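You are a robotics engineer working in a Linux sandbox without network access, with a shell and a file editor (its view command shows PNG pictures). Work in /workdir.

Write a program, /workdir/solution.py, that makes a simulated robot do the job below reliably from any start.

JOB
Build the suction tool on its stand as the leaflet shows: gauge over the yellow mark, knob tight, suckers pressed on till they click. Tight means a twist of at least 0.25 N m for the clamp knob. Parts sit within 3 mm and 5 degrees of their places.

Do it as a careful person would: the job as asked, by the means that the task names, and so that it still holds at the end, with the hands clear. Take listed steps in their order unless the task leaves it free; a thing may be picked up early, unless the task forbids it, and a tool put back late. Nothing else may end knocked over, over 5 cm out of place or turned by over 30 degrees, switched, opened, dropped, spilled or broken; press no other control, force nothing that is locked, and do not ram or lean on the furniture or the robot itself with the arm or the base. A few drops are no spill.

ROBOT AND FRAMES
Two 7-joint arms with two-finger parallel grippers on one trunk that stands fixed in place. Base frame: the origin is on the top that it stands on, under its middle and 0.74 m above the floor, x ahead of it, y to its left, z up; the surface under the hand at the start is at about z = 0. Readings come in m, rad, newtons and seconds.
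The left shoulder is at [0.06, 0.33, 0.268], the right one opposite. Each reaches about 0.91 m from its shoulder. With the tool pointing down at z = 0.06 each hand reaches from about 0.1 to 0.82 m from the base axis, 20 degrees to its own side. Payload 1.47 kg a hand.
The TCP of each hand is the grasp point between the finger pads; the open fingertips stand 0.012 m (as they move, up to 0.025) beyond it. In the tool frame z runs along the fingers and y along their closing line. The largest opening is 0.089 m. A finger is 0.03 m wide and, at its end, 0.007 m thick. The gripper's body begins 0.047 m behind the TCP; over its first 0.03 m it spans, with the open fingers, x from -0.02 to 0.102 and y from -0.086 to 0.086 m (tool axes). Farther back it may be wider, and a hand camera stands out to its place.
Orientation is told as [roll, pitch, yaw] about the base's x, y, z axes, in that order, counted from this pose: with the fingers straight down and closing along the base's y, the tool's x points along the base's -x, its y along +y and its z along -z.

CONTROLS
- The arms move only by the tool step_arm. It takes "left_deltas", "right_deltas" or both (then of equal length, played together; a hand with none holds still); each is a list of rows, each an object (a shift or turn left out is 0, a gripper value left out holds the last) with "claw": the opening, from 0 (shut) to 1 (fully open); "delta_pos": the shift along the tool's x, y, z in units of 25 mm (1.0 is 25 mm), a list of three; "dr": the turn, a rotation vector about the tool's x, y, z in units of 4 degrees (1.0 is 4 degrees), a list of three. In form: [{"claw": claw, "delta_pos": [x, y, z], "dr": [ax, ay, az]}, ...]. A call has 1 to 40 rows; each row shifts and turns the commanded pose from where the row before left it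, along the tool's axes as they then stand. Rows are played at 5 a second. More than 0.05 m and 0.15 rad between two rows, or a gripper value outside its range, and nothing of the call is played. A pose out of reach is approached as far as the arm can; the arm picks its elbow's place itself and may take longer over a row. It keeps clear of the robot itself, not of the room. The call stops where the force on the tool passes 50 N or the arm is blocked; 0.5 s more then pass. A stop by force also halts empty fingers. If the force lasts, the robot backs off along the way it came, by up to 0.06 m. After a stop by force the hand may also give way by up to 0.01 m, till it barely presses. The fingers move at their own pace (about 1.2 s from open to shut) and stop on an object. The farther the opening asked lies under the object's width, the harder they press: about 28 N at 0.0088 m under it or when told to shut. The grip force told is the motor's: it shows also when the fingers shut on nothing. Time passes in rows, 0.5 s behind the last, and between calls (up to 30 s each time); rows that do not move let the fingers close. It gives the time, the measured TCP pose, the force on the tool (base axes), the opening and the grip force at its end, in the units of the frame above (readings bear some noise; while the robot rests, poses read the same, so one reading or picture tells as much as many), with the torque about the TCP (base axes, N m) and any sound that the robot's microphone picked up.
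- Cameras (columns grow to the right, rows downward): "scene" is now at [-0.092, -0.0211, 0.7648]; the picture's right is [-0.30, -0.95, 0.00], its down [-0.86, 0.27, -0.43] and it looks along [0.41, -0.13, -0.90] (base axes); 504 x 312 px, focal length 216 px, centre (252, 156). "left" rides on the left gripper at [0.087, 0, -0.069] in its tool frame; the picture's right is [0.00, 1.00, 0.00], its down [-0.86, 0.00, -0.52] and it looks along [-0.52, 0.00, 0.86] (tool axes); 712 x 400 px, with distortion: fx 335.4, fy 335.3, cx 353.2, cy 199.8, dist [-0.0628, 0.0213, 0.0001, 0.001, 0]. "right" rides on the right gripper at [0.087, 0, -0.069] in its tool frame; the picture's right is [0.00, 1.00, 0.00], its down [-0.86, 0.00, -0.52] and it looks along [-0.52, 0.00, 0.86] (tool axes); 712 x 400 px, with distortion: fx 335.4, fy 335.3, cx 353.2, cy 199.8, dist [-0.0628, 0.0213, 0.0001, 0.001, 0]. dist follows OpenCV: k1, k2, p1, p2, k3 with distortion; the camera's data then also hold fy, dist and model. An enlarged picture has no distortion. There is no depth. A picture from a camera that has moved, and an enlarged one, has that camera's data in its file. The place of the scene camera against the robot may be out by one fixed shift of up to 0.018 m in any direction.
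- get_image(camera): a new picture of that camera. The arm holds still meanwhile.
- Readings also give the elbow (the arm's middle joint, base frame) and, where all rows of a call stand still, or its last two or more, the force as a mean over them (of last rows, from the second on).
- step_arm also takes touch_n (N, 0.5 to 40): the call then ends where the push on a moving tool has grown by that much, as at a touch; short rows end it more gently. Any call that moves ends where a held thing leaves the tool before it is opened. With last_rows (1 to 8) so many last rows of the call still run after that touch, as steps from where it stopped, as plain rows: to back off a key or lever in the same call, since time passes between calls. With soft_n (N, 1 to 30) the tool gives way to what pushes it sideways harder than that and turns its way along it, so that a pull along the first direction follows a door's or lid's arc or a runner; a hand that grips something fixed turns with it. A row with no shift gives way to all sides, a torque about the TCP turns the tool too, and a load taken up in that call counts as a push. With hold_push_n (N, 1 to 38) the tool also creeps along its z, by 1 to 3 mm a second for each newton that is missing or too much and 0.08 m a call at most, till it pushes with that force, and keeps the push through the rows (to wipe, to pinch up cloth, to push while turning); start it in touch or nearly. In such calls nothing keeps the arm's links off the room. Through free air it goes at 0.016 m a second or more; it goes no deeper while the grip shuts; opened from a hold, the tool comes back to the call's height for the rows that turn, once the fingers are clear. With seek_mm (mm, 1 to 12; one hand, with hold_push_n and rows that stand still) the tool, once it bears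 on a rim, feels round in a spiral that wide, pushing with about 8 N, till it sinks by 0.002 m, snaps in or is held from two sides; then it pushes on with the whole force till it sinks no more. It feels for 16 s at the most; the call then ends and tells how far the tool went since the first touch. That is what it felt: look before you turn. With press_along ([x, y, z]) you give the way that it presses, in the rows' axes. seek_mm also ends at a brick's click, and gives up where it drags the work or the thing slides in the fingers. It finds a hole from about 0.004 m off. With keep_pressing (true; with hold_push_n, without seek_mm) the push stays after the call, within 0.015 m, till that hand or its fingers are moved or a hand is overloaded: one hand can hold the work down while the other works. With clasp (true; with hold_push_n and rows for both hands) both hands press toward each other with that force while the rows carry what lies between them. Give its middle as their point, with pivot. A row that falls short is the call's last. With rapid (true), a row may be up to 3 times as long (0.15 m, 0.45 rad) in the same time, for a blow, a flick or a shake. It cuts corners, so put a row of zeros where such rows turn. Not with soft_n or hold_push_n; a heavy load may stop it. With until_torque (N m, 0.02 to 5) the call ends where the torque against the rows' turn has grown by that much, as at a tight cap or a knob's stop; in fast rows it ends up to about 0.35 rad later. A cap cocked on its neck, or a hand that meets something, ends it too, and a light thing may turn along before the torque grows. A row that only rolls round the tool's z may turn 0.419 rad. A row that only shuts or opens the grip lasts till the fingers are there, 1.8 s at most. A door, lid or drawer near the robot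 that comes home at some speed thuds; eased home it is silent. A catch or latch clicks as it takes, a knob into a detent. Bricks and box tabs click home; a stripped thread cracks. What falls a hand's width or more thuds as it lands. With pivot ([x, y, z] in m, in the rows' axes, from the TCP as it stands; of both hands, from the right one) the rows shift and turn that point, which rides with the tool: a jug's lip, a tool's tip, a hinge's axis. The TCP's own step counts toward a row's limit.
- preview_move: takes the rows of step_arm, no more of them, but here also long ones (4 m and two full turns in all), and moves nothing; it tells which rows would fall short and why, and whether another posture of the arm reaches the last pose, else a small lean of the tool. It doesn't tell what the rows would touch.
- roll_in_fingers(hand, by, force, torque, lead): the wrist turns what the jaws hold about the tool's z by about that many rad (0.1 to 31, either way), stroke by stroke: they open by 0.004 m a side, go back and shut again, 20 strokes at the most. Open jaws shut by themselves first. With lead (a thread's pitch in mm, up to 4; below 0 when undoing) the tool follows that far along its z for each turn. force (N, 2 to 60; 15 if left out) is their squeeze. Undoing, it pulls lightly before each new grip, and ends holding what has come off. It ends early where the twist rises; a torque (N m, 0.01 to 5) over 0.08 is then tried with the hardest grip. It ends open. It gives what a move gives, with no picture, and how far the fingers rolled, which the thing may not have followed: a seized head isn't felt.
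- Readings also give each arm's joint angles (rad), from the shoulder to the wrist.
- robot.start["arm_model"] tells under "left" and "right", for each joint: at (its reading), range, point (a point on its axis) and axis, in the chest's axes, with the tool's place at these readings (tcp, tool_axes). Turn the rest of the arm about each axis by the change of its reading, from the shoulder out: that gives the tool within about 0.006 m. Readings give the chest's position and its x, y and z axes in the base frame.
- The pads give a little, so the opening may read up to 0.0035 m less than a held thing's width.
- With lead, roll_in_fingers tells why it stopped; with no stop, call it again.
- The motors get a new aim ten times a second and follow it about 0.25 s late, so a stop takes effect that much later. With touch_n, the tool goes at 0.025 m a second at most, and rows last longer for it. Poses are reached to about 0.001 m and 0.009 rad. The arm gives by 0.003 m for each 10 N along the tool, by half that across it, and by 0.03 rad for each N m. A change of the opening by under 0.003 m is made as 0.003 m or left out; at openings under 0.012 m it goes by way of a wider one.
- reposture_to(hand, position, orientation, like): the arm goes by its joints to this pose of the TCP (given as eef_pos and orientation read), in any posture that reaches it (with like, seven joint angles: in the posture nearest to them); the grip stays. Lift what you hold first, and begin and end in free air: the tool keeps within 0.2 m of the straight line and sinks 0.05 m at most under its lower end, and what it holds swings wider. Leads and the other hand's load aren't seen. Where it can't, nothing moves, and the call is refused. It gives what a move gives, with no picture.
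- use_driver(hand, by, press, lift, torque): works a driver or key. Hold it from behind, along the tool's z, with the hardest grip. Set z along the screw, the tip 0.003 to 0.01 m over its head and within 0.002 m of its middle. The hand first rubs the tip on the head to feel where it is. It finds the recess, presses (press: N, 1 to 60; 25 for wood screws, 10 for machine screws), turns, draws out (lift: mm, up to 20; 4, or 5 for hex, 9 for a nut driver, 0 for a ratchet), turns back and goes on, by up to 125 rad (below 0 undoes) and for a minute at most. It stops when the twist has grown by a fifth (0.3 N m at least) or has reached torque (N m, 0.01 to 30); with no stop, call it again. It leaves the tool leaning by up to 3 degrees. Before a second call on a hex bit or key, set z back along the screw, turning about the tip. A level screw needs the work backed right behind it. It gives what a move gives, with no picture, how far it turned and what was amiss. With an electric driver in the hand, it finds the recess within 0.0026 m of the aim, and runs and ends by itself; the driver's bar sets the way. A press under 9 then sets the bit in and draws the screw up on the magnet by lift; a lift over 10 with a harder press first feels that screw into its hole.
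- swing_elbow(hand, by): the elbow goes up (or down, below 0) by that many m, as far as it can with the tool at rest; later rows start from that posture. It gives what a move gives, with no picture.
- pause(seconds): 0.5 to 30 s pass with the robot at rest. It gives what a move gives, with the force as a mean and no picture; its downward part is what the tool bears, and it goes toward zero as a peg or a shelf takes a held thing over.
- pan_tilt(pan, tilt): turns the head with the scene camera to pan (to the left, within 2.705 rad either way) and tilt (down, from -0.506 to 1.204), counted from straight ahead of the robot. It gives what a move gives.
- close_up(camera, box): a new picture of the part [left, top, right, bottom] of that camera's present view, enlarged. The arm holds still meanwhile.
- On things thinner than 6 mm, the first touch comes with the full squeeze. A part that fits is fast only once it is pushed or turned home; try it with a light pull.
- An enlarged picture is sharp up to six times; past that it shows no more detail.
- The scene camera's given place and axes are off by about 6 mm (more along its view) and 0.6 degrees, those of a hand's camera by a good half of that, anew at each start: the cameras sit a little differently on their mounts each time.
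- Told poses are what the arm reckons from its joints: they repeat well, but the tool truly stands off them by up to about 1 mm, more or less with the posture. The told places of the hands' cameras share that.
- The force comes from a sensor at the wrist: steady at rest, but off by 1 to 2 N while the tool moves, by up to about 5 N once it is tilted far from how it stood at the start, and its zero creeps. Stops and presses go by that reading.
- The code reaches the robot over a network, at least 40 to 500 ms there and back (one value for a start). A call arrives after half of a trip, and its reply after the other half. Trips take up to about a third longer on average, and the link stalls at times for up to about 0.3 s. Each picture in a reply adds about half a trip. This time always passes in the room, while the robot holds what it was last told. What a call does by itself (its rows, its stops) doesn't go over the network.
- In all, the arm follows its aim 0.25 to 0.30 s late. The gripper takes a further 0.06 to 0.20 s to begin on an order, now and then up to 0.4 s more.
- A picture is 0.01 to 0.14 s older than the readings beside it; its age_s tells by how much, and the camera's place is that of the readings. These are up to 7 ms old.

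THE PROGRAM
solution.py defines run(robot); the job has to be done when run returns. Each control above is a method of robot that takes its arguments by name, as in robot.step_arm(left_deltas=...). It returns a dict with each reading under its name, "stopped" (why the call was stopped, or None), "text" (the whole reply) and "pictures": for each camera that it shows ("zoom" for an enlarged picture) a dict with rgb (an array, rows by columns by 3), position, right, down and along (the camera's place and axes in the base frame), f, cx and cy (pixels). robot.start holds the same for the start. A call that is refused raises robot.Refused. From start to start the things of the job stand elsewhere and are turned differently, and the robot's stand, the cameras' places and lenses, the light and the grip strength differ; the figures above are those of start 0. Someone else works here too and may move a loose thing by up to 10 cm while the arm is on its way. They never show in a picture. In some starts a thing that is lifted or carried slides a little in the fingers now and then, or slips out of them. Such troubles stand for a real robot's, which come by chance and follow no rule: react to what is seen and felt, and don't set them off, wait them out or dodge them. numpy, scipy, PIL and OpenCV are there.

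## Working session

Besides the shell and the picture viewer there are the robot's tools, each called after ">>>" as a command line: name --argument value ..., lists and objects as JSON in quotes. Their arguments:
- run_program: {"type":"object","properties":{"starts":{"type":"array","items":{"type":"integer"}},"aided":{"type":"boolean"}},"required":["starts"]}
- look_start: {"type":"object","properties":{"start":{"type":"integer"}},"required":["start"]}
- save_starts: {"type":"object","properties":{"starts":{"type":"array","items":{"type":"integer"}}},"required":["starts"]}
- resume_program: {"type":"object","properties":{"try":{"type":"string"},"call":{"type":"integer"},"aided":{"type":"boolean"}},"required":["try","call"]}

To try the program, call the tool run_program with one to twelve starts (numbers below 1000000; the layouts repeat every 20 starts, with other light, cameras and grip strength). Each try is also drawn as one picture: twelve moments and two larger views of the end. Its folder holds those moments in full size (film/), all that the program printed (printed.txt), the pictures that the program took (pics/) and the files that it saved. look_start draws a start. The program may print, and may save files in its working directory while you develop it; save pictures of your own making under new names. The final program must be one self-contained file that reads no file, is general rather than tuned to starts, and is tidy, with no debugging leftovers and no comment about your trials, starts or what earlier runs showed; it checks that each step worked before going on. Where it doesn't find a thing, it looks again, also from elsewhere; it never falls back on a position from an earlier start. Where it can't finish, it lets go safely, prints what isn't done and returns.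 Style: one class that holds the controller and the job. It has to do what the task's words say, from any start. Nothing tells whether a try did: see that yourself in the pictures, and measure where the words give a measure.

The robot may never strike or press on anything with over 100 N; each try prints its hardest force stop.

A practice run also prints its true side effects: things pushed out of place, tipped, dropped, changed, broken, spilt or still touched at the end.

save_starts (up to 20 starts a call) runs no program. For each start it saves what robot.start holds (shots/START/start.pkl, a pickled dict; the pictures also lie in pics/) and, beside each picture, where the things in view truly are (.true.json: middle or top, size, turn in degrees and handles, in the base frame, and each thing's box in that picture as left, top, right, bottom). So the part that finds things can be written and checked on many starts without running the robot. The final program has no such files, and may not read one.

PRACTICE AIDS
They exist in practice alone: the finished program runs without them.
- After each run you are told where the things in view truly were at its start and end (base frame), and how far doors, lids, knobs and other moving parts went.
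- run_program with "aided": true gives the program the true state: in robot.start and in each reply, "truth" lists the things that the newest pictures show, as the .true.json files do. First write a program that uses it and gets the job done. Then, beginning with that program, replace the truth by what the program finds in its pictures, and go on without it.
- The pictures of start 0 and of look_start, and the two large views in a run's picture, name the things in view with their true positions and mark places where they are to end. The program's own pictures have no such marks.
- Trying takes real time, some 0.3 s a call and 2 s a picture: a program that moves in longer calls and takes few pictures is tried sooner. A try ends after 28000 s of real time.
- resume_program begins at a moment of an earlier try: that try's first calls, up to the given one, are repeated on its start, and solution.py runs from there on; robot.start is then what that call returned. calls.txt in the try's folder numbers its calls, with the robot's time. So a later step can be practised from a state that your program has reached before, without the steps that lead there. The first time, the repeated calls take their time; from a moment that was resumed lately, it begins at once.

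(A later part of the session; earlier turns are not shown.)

View /workdir/dev/ends_036.png

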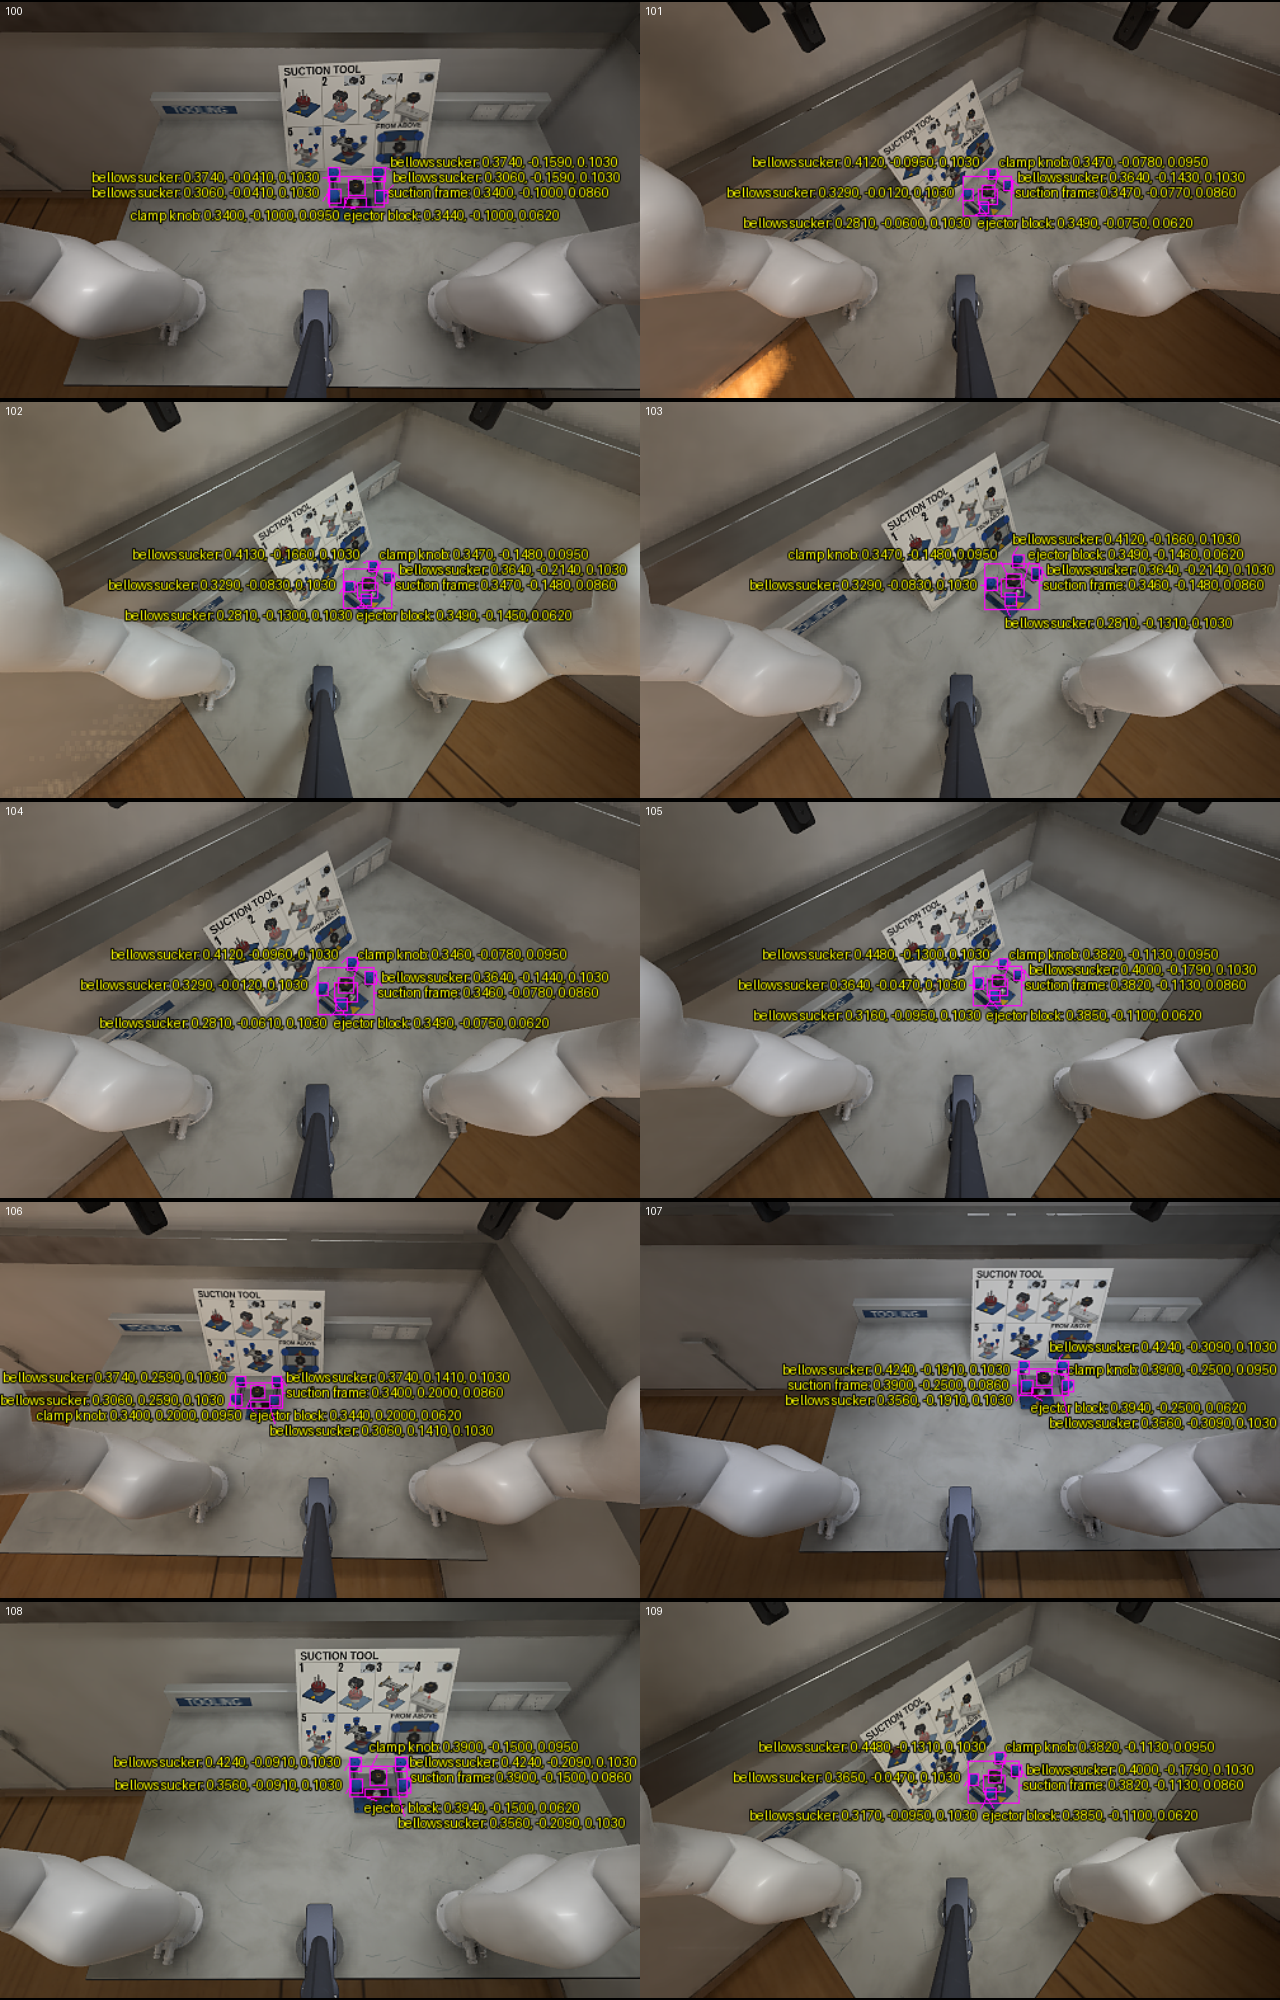

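>>> run_program --starts '[110,111,112,113,114,115,116,117,118,119]'

```text
start 110: the program ran to its end; ended at 1140 s after 425 calls; force stops 0; side effects: none; picture: runs/037_start110/film.png
truly, at the start (base frame, m): ejector block middle [0.272, -0.148, 0.012], turned -25.0 degrees; suction frame middle [0.198, 0.014, 0.012], turned 42.0 degrees; clamp knob middle [0.368, -0.251, 0.011], turned 30.0 degrees; bellows sucker middle [0.529, -0.231, 0.015], turned -140.0 degrees; bellows sucker middle [0.403, -0.197, 0.015], turned -75.0 degrees; bellows sucker middle [0.638, -0.255, 0.015], turned 178.0 degrees; bellows sucker middle [0.612, -0.329, 0.015], turned 146.0 degrees; leaflet middle [0.51, 0.053, 0.133], turned -41.0 degrees
truly, at the end (base frame, m): ejector block middle [0.384, -0.11, 0.062], turned -44.0 degrees; suction frame middle [0.382, -0.113, 0.086], turned -45.0 degrees; clamp knob middle [0.382, -0.113, 0.095], turned 130.0 degrees; bellows sucker middle [0.448, -0.131, 0.103], turned -19.0 degrees; bellows sucker middle [0.4, -0.179, 0.103], turned -60.0 degrees; bellows sucker middle [0.316, -0.095, 0.103], turned -138.0 degrees; bellows sucker middle [0.364, -0.047, 0.103], turned -169.0 degrees
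Setback: the frame is not where it was seen.
Setback: the part is not between the fingers.
Setback: no hand can get at the sucker as it seems to lie.
The suction tool is built.

start 111: the program ran to its end; ended at 1703 s after 716 calls; force stops 0; side effects: none; picture: runs/037_start111/film.png
truly, at the start (base frame, m): ejector block middle [0.211, -0.298, 0.012], turned 169.0 degrees; suction frame middle [0.284, -0.078, 0.012], turned 116.0 degrees; clamp knob middle [0.359, -0.305, 0.011], turned -107.0 degrees; bellows sucker middle [0.451, -0.305, 0.015], turned -44.0 degrees; bellows sucker middle [0.604, -0.302, 0.015], turned 121.0 degrees; bellows sucker middle [0.657, -0.411, 0.015], turned -167.0 degrees; bellows sucker middle [0.608, -0.21, 0.015], turned 147.0 degrees; leaflet middle [0.472, 0.019, 0.133], turned -43.0 degrees
truly, at the end (base frame, m): ejector block middle [0.385, -0.181, 0.062], turned -45.0 degrees; suction frame middle [0.382, -0.184, 0.086], turned 135.0 degrees; clamp knob middle [0.382, -0.184, 0.095], turned -15.0 degrees; bellows sucker middle [0.399, -0.249, 0.103], turned 137.0 degrees; bellows sucker middle [0.447, -0.201, 0.103], turned 135.0 degrees; bellows sucker middle [0.364, -0.118, 0.103], turned -121.0 degrees; bellows sucker middle [0.316, -0.166, 0.103], turned -154.0 degrees
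Setback: the part is not between the fingers.
Setback: the right arm fell short: stopped in row 1 (right hand): the force on the tool changed by as much as was asked; the commanded pose now lies on the row's line, as far along as the tool got.
Setback: the block is not where it was seen.
Setback: the part is not between the fingers.
Setback: the frame would not go on.
Setback: the part is not between the fingers.
Setback: the part is not between the fingers.
Setback: the part is not between the fingers.
Setback: the part is not between the fingers.
Setback: the sucker is not where it was seen.
Setback: the sucker lies too close to something for this grip.
The suction tool is built.

start 112: the program ran to its end; ended at 1124 s after 492 calls; force stops 0; side effects: none; picture: runs/037_start112/film.png
truly, at the start (base frame, m): ejector block middle [0.195, -0.154, 0.012], turned -129.0 degrees; suction frame middle [0.152, 0.098, 0.012], turned -123.0 degrees; clamp knob middle [0.476, -0.284, 0.011], turned -50.0 degrees; bellows sucker middle [0.594, -0.299, 0.015], turned -140.0 degrees; bellows sucker middle [0.45, -0.169, 0.015], turned -17.0 degrees; bellows sucker middle [0.551, -0.36, 0.015], turned -2.0 degrees; bellows sucker middle [0.365, -0.369, 0.015], turned 0.0 degrees; leaflet middle [0.506, 0.011, 0.133], turned -45.0 degrees
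truly, at the end (base frame, m): ejector block middle [0.349, -0.146, 0.062], turned -45.0 degrees; suction frame middle [0.346, -0.148, 0.086], turned 135.0 degrees; clamp knob middle [0.347, -0.148, 0.095], turned -24.0 degrees; bellows sucker middle [0.364, -0.214, 0.103], turned -124.0 degrees; bellows sucker middle [0.412, -0.166, 0.103], turned 28.0 degrees; bellows sucker middle [0.281, -0.131, 0.103], turned 38.0 degrees; bellows sucker middle [0.329, -0.082, 0.103], turned -115.0 degrees
Setback: the sucker is not where it was seen.
Setback: the part is not between the fingers.
Setback: the sucker is not where it was seen.
Setback: the sucker is not where it was seen.
The suction tool is built.

start 113: the program ran to its end; ended at 822 s after 369 calls; force stops 0; side effects: none; picture: runs/037_start113/film.png
truly, at the start (base frame, m): ejector block middle [0.224, -0.196, 0.012], turned -141.0 degrees; suction frame middle [0.177, 0.057, 0.012], turned 55.0 degrees; clamp knob middle [0.549, -0.45, 0.011], turned -118.0 degrees; bellows sucker middle [0.462, -0.211, 0.015], turned 68.0 degrees; bellows sucker middle [0.275, -0.118, 0.015], turned 118.0 degrees; bellows sucker middle [0.218, -0.079, 0.015], turned 78.0 degrees; bellows sucker middle [0.516, -0.336, 0.015], turned -19.0 degrees; leaflet middle [0.512, -0.009, 0.133], turned -45.0 degrees
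truly, at the end (base frame, m): ejector block middle [0.35, -0.146, 0.062], turned -45.0 degrees; suction frame middle [0.347, -0.148, 0.086], turned -45.0 degrees; clamp knob middle [0.347, -0.148, 0.095], turned -78.0 degrees; bellows sucker middle [0.412, -0.166, 0.103], turned 97.0 degrees; bellows sucker middle [0.281, -0.13, 0.103], turned 101.0 degrees; bellows sucker middle [0.329, -0.082, 0.103], turned 48.0 degrees; bellows sucker middle [0.364, -0.214, 0.103], turned 2.0 degrees
The suction tool is built.

start 114: the program ran to its end; ended at 1113 s after 478 calls; force stops 0; side effects: none; picture: runs/037_start114/film.png
truly, at the start (base frame, m): ejector block middle [0.208, -0.189, 0.012], turned 16.0 degrees; suction frame middle [0.251, 0.047, 0.012], turned -29.0 degrees; clamp knob middle [0.469, -0.247, 0.011], turned 70.0 degrees; bellows sucker middle [0.566, -0.216, 0.015], turned 40.0 degrees; bellows sucker middle [0.253, -0.11, 0.015], turned -143.0 degrees; bellows sucker middle [0.356, -0.298, 0.015], turned 176.0 degrees; bellows sucker middle [0.383, -0.395, 0.015], turned 174.0 degrees; leaflet middle [0.546, 0.052, 0.133], turned -45.0 degrees
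truly, at the end (base frame, m): ejector block middle [0.385, -0.11, 0.062], turned -45.0 degrees; suction frame middle [0.382, -0.113, 0.086], turned -45.0 degrees; clamp knob middle [0.382, -0.113, 0.095], turned 83.0 degrees; bellows sucker middle [0.447, -0.131, 0.103], turned 56.0 degrees; bellows sucker middle [0.316, -0.095, 0.103], turned -116.0 degrees; bellows sucker middle [0.399, -0.179, 0.103], turned -102.0 degrees; bellows sucker middle [0.364, -0.047, 0.103], turned -125.0 degrees
Setback: the part is not between the fingers.
Setback: the sucker is not where it was seen.
Setback: a sucker did not click.
The suction tool is built.

start 115: the program ran to its end; ended at 1528 s after 507 calls; force stops 0; side effects: none; picture: runs/037_start115/film.png
truly, at the start (base frame, m): ejector block middle [0.189, -0.038, 0.012], turned 171.0 degrees; suction frame middle [0.181, 0.15, 0.012], turned 170.0 degrees; clamp knob middle [0.109, -0.237, 0.011], turned 111.0 degrees; bellows sucker middle [0.367, -0.071, 0.015], turned 58.0 degrees; bellows sucker middle [0.141, -0.158, 0.015], turned -90.0 degrees; bellows sucker middle [0.275, -0.257, 0.015], turned 24.0 degrees; bellows sucker middle [0.381, -0.288, 0.015], turned 101.0 degrees; leaflet middle [0.517, -0.139, 0.133], turned -88.0 degrees
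truly, at the end (base frame, m): ejector block middle [0.294, -0.15, 0.062], turned -90.0 degrees; suction frame middle [0.29, -0.15, 0.086], turned 90.0 degrees; clamp knob middle [0.29, -0.15, 0.095], turned 70.0 degrees; bellows sucker middle [0.324, -0.209, 0.103], turned 13.0 degrees; bellows sucker middle [0.324, -0.091, 0.103], turned -54.0 degrees; bellows sucker middle [0.256, -0.209, 0.103], turned 177.0 degrees; bellows sucker middle [0.256, -0.091, 0.103], turned 176.0 degrees
Setback: the sucker is not where it was seen.
Setback: no hand can get at the sucker as it seems to lie.
Setback: the part is not between the fingers.
The suction tool is built.

start 116: the program ran to its end; ended at 984 s after 414 calls; force stops 0; side effects: none; picture: runs/037_start116/film.png
truly, at the start (base frame, m): ejector block middle [0.205, -0.127, 0.012], turned -179.0 degrees; suction frame middle [0.276, 0.055, 0.012], turned -37.0 degrees; clamp knob middle [0.438, -0.282, 0.011], turned -54.0 degrees; bellows sucker middle [0.39, -0.232, 0.015], turned -66.0 degrees; bellows sucker middle [0.416, -0.018, 0.015], turned -50.0 degrees; bellows sucker middle [0.552, -0.252, 0.015], turned 134.0 degrees; bellows sucker middle [0.491, -0.175, 0.015], turned 15.0 degrees; leaflet middle [0.541, 0.047, 0.133], turned -45.0 degrees
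truly, at the end (base frame, m): ejector block middle [0.384, -0.11, 0.062], turned -45.0 degrees; suction frame middle [0.382, -0.113, 0.086], turned -45.0 degrees; clamp knob middle [0.382, -0.113, 0.095], turned -19.0 degrees; bellows sucker middle [0.399, -0.179, 0.103], turned 40.0 degrees; bellows sucker middle [0.364, -0.047, 0.103], turned 27.0 degrees; bellows sucker middle [0.448, -0.131, 0.103], turned 165.0 degrees; bellows sucker middle [0.316, -0.095, 0.103], turned 45.0 degrees
Setback: the block is not where it was seen.
Setback: the sucker is not where it was seen.
Setback: the sucker is not where it was seen.
The suction tool is built.

start 117: the program ran to its end; ended at 823 s after 357 calls; force stops 0; side effects: none; picture: runs/037_start117/film.png
truly, at the start (base frame, m): ejector block middle [0.405, -0.194, 0.012], turned -129.0 degrees; suction frame middle [0.156, 0.021, 0.012], turned 148.0 degrees; clamp knob middle [0.297, -0.012, 0.011], turned 11.0 degrees; bellows sucker middle [0.497, -0.216, 0.015], turned -164.0 degrees; bellows sucker middle [0.329, -0.339, 0.015], turned 52.0 degrees; bellows sucker middle [0.395, -0.285, 0.015], turned -78.0 degrees; bellows sucker middle [0.602, -0.236, 0.015], turned -154.0 degrees; leaflet middle [0.471, 0.046, 0.133], turned -45.0 degrees
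truly, at the end (base frame, m): ejector block middle [0.314, -0.11, 0.062], turned -46.0 degrees; suction frame middle [0.311, -0.113, 0.086], turned 135.0 degrees; clamp knob middle [0.311, -0.113, 0.095], turned -36.0 degrees; bellows sucker middle [0.377, -0.131, 0.103], turned -148.0 degrees; bellows sucker middle [0.245, -0.095, 0.103], turned 115.0 degrees; bellows sucker middle [0.329, -0.179, 0.103], turned -49.0 degrees; bellows sucker middle [0.294, -0.047, 0.103], turned -95.0 degrees
The suction tool is built.

start 118: the program ran to its end; ended at 853 s after 366 calls; force stops 0; side effects: none; picture: runs/037_start118/film.png
truly, at the start (base frame, m): ejector block middle [0.13, -0.187, 0.012], turned 154.0 degrees; suction frame middle [0.145, 0.101, 0.012], turned 101.0 degrees; clamp knob middle [0.415, -0.248, 0.011], turned 28.0 degrees; bellows sucker middle [0.352, -0.309, 0.015], turned 54.0 degrees; bellows sucker middle [0.4, -0.345, 0.015], turned -64.0 degrees; bellows sucker middle [0.636, -0.327, 0.015], turned 153.0 degrees; bellows sucker middle [0.601, -0.259, 0.015], turned -49.0 degrees; leaflet middle [0.485, 0.038, 0.133], turned -46.0 degrees
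truly, at the end (base frame, m): ejector block middle [0.349, -0.146, 0.062], turned -45.0 degrees; suction frame middle [0.347, -0.148, 0.086], turned -45.0 degrees; clamp knob middle [0.347, -0.148, 0.095], turned 71.0 degrees; bellows sucker middle [0.281, -0.13, 0.103], turned 70.0 degrees; bellows sucker middle [0.364, -0.214, 0.103], turned -18.0 degrees; bellows sucker middle [0.329, -0.082, 0.103], turned -163.0 degrees; bellows sucker middle [0.412, -0.166, 0.103], turned 26.0 degrees
The suction tool is built.

start 119: the program ran to its end; ended at 1315 s after 493 calls; force stops 0; side effects: none; picture: runs/037_start119/film.png
truly, at the start (base frame, m): ejector block middle [0.301, -0.339, 0.012], turned -17.0 degrees; suction frame middle [0.29, -0.052, 0.012], turned -41.0 degrees; clamp knob middle [0.714, -0.328, 0.011], turned -130.0 degrees; bellows sucker middle [0.371, -0.433, 0.015], turned -1.0 degrees; bellows sucker middle [0.243, -0.221, 0.015], turned 122.0 degrees; bellows sucker middle [0.575, -0.299, 0.015], turned -136.0 degrees; bellows sucker middle [0.567, -0.459, 0.015], turned 177.0 degrees; leaflet middle [0.541, -0.024, 0.133], turned -45.0 degrees
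truly, at the end (base frame, m): ejector block middle [0.385, -0.181, 0.062], turned -45.0 degrees; suction frame middle [0.382, -0.184, 0.086], turned -45.0 degrees; clamp knob middle [0.382, -0.184, 0.095], turned -118.0 degrees; bellows sucker middle [0.4, -0.25, 0.103], turned 28.0 degrees; bellows sucker middle [0.317, -0.166, 0.103], turned 137.0 degrees; bellows sucker middle [0.448, -0.202, 0.103], turned 32.0 degrees; bellows sucker middle [0.365, -0.118, 0.103], turned -179.0 degrees
Setback: the part is not between the fingers.
Setback: the part is not between the fingers.
Setback: the part is not between the fingers.
The suction tool is built.
```

```bash
cd /workdir && md5sum solution.py runs/037_start119/solution.py runs/036_start100/solution.py; for r in 036 037; do echo run $r; cat runs/${r}_*/printed.txt | cut -c1-70 | sort | uniq -c; echo "tries with a lost part: $(grep -l 'not between' runs/${r}_*/printed.txt | wc -l)"; done
python3 - <<'E'
import glob,numpy as np
from PIL import Image,ImageDraw
R={110:((384,-110,-44),(382,-113,-45),(382,-113),[(448,-131),(400,-179),(316,-95),(364,-47)]),
111:((385,-181,-45),(382,-184,135),(382,-184),[(399,-249),(447,-201),(364,-118),(316,-166)]),
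112:((349,-146,-45),(346,-148,135),(347,-148),[(364,-214),(412,-166),(281,-131),(329,-82)]),
113:((350,-146,-45),(347,-148,-45),(347,-148),[(412,-166),(281,-130),(329,-82),(364,-214)]),
114:((385,-110,-45),(382,-113,-45),(382,-113),[(447,-131),(316,-95),(399,-179),(364,-47)]),
115:((294,-150,-90),(290,-150,90),(290,-150),[(324,-209),(324,-91),(256,-209),(256,-91)]),
116:((384,-110,-45),(382,-113,-45),(382,-113),[(399,-179),(364,-47),(448,-131),(316,-95)]),
117:((314,-110,-46),(311,-113,135),(311,-113),[(377,-131),(245,-95),(329,-179),(294,-47)]),
118:((349,-146,-45),(347,-148,-45),(347,-148),[(281,-130),(364,-214),(329,-82),(412,-166)]),
119:((385,-181,-45),(382,-184,-45),(382,-184),[(400,-250),(317,-166),(448,-202),(365,-118)])}
for s,(b,f,k,su) in R.items():
    a=np.radians(round(b[2]/45)*45+90); M=np.array([[np.cos(a),-np.sin(a)],[np.sin(a),np.cos(a)]])
    nip=np.array([M@(x,y) for x in(-34,34) for y in(-59,59)])+f[:2]
    d=np.linalg.norm(np.array(su)[:,None]-nip,axis=2)
    print(s,'block',np.linalg.norm(np.array(b[:2])-M@(4,0)-k).round(1),'frame',np.linalg.norm(np.subtract(f[:2],k)).round(1),'yaw',(f[2]-b[2]+90)%180-90,'suckers',d.min(1).round(1),'distinct',len(set(d.argmin(1))))
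W=Image.new('RGB',(360*5,360*2))
for k,s in enumerate(R):
    f=sorted(glob.glob(f'runs/037_start{s}/film/*.png'))[-1]; im=Image.open(f).convert('RGB'); w,h=im.size
    im=im.crop((int(w*.37),int(h*.1),int(w*.37+h*.55),int(h*.65))).resize((360,360),Image.LANCZOS)
    ImageDraw.Draw(im).text((5,5),str(s),fill='white'); W.paste(im,(k%5*360,k//5*360))
W.save('dev/ends_037.png')
E
```

```text
60859a8ef1c74f59bb63bb6f57c564e7  solution.py
60859a8ef1c74f59bb63bb6f57c564e7  runs/037_start119/solution.py
60859a8ef1c74f59bb63bb6f57c564e7  runs/036_start100/solution.py
run 036
      2 Setback: no hand can get at the block as it seems to lie.
      1 Setback: the knob is not where it was seen.
     11 Setback: the part is not between the fingers.
      1 Setback: the sucker is not where it was seen.
     10 The suction tool is built.
tries with a lost part: 6
run 037
      1 Setback: a sucker did not click.
      2 Setback: no hand can get at the sucker as it seems to lie.
      2 Setback: the block is not where it was seen.
      1 Setback: the frame is not where it was seen.
      1 Setback: the frame would not go on.
     13 Setback: the part is not between the fingers.
      1 Setback: the right arm fell short: stopped in row 1 (right hand): the 
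      8 Setback: the sucker is not where it was seen.
      1 Setback: the sucker lies too close to something for this grip.
     10 The suction tool is built.
tries with a lost part: 6
110 block 0.8 frame 0.0 yaw -1 suckers [0.4 0.4 0.4 0.4] distinct 4
111 block 0.2 frame 0.0 yaw 0 suckers [1.  1.  0.4 0.4] distinct 4
112 block 1.2 frame 1.0 yaw 0 suckers [0.4 0.4 1.  0.7] distinct 4
113 block 0.8 frame 0.0 yaw 0 suckers [0.8 0.4 0.4 0.7] distinct 4
114 block 0.2 frame 0.0 yaw 0 suckers [0.8 0.4 0.7 0.4] distinct 4
115 block 0.0 frame 0.0 yaw 0 suckers [0. 0. 0. 0.] distinct 4
116 block 0.8 frame 0.0 yaw 0 suckers [0.7 0.4 0.4 0.4] distinct 4
117 block 0.2 frame 0.0 yaw 1 suckers [0.4 0.4 0.4 0.7] distinct 4
118 block 1.2 frame 0.0 yaw 0 suckers [0.4 0.7 0.4 0.8] distinct 4
119 block 0.2 frame 0.0 yaw 0 suckers [0.4 0.8 0.4 0.7] distinct 4
```

View /workdir/dev/ends_037.png

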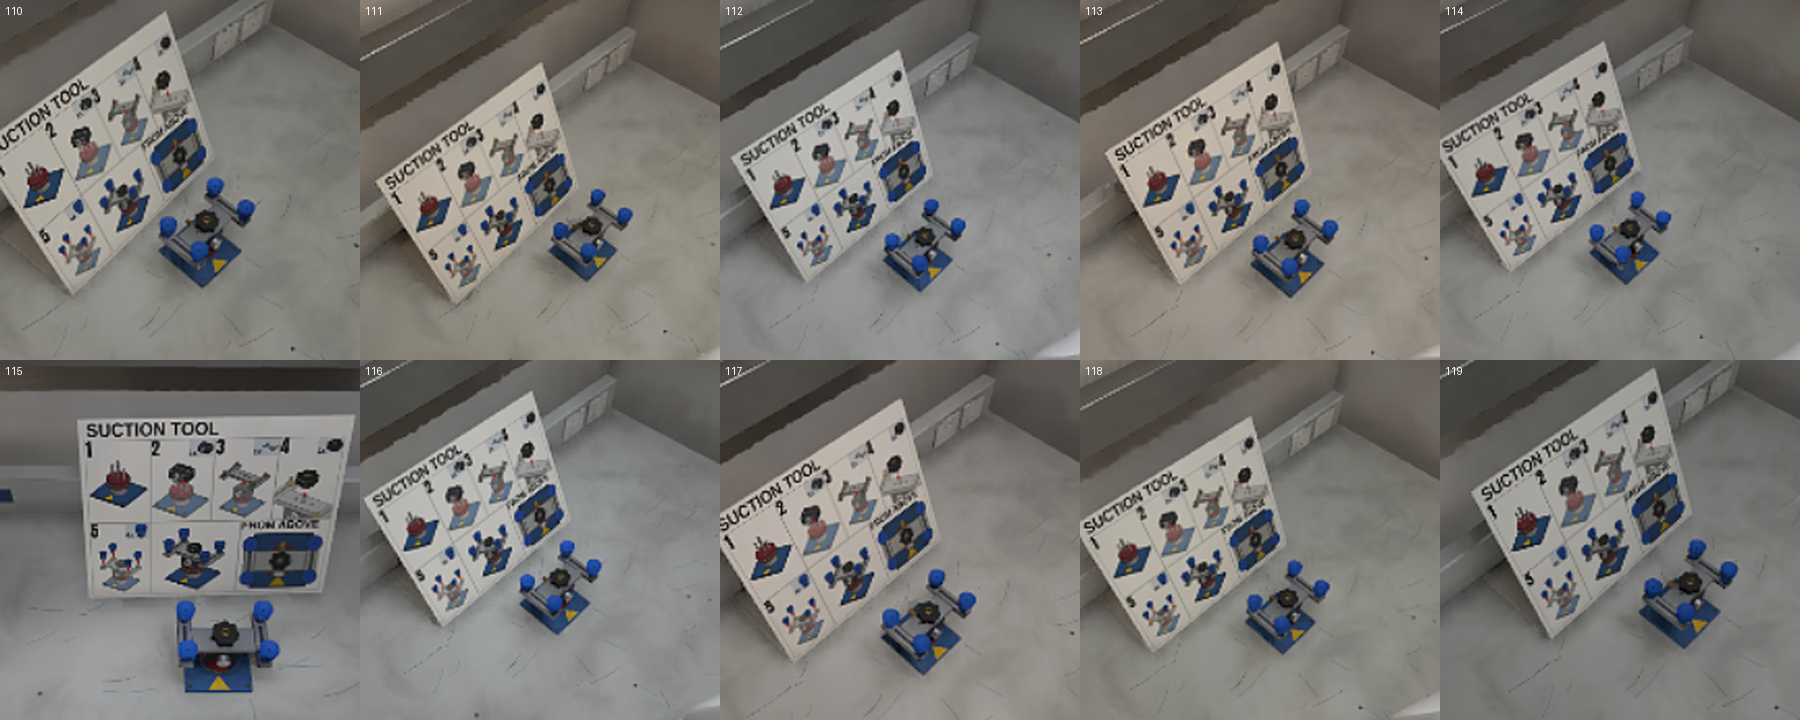

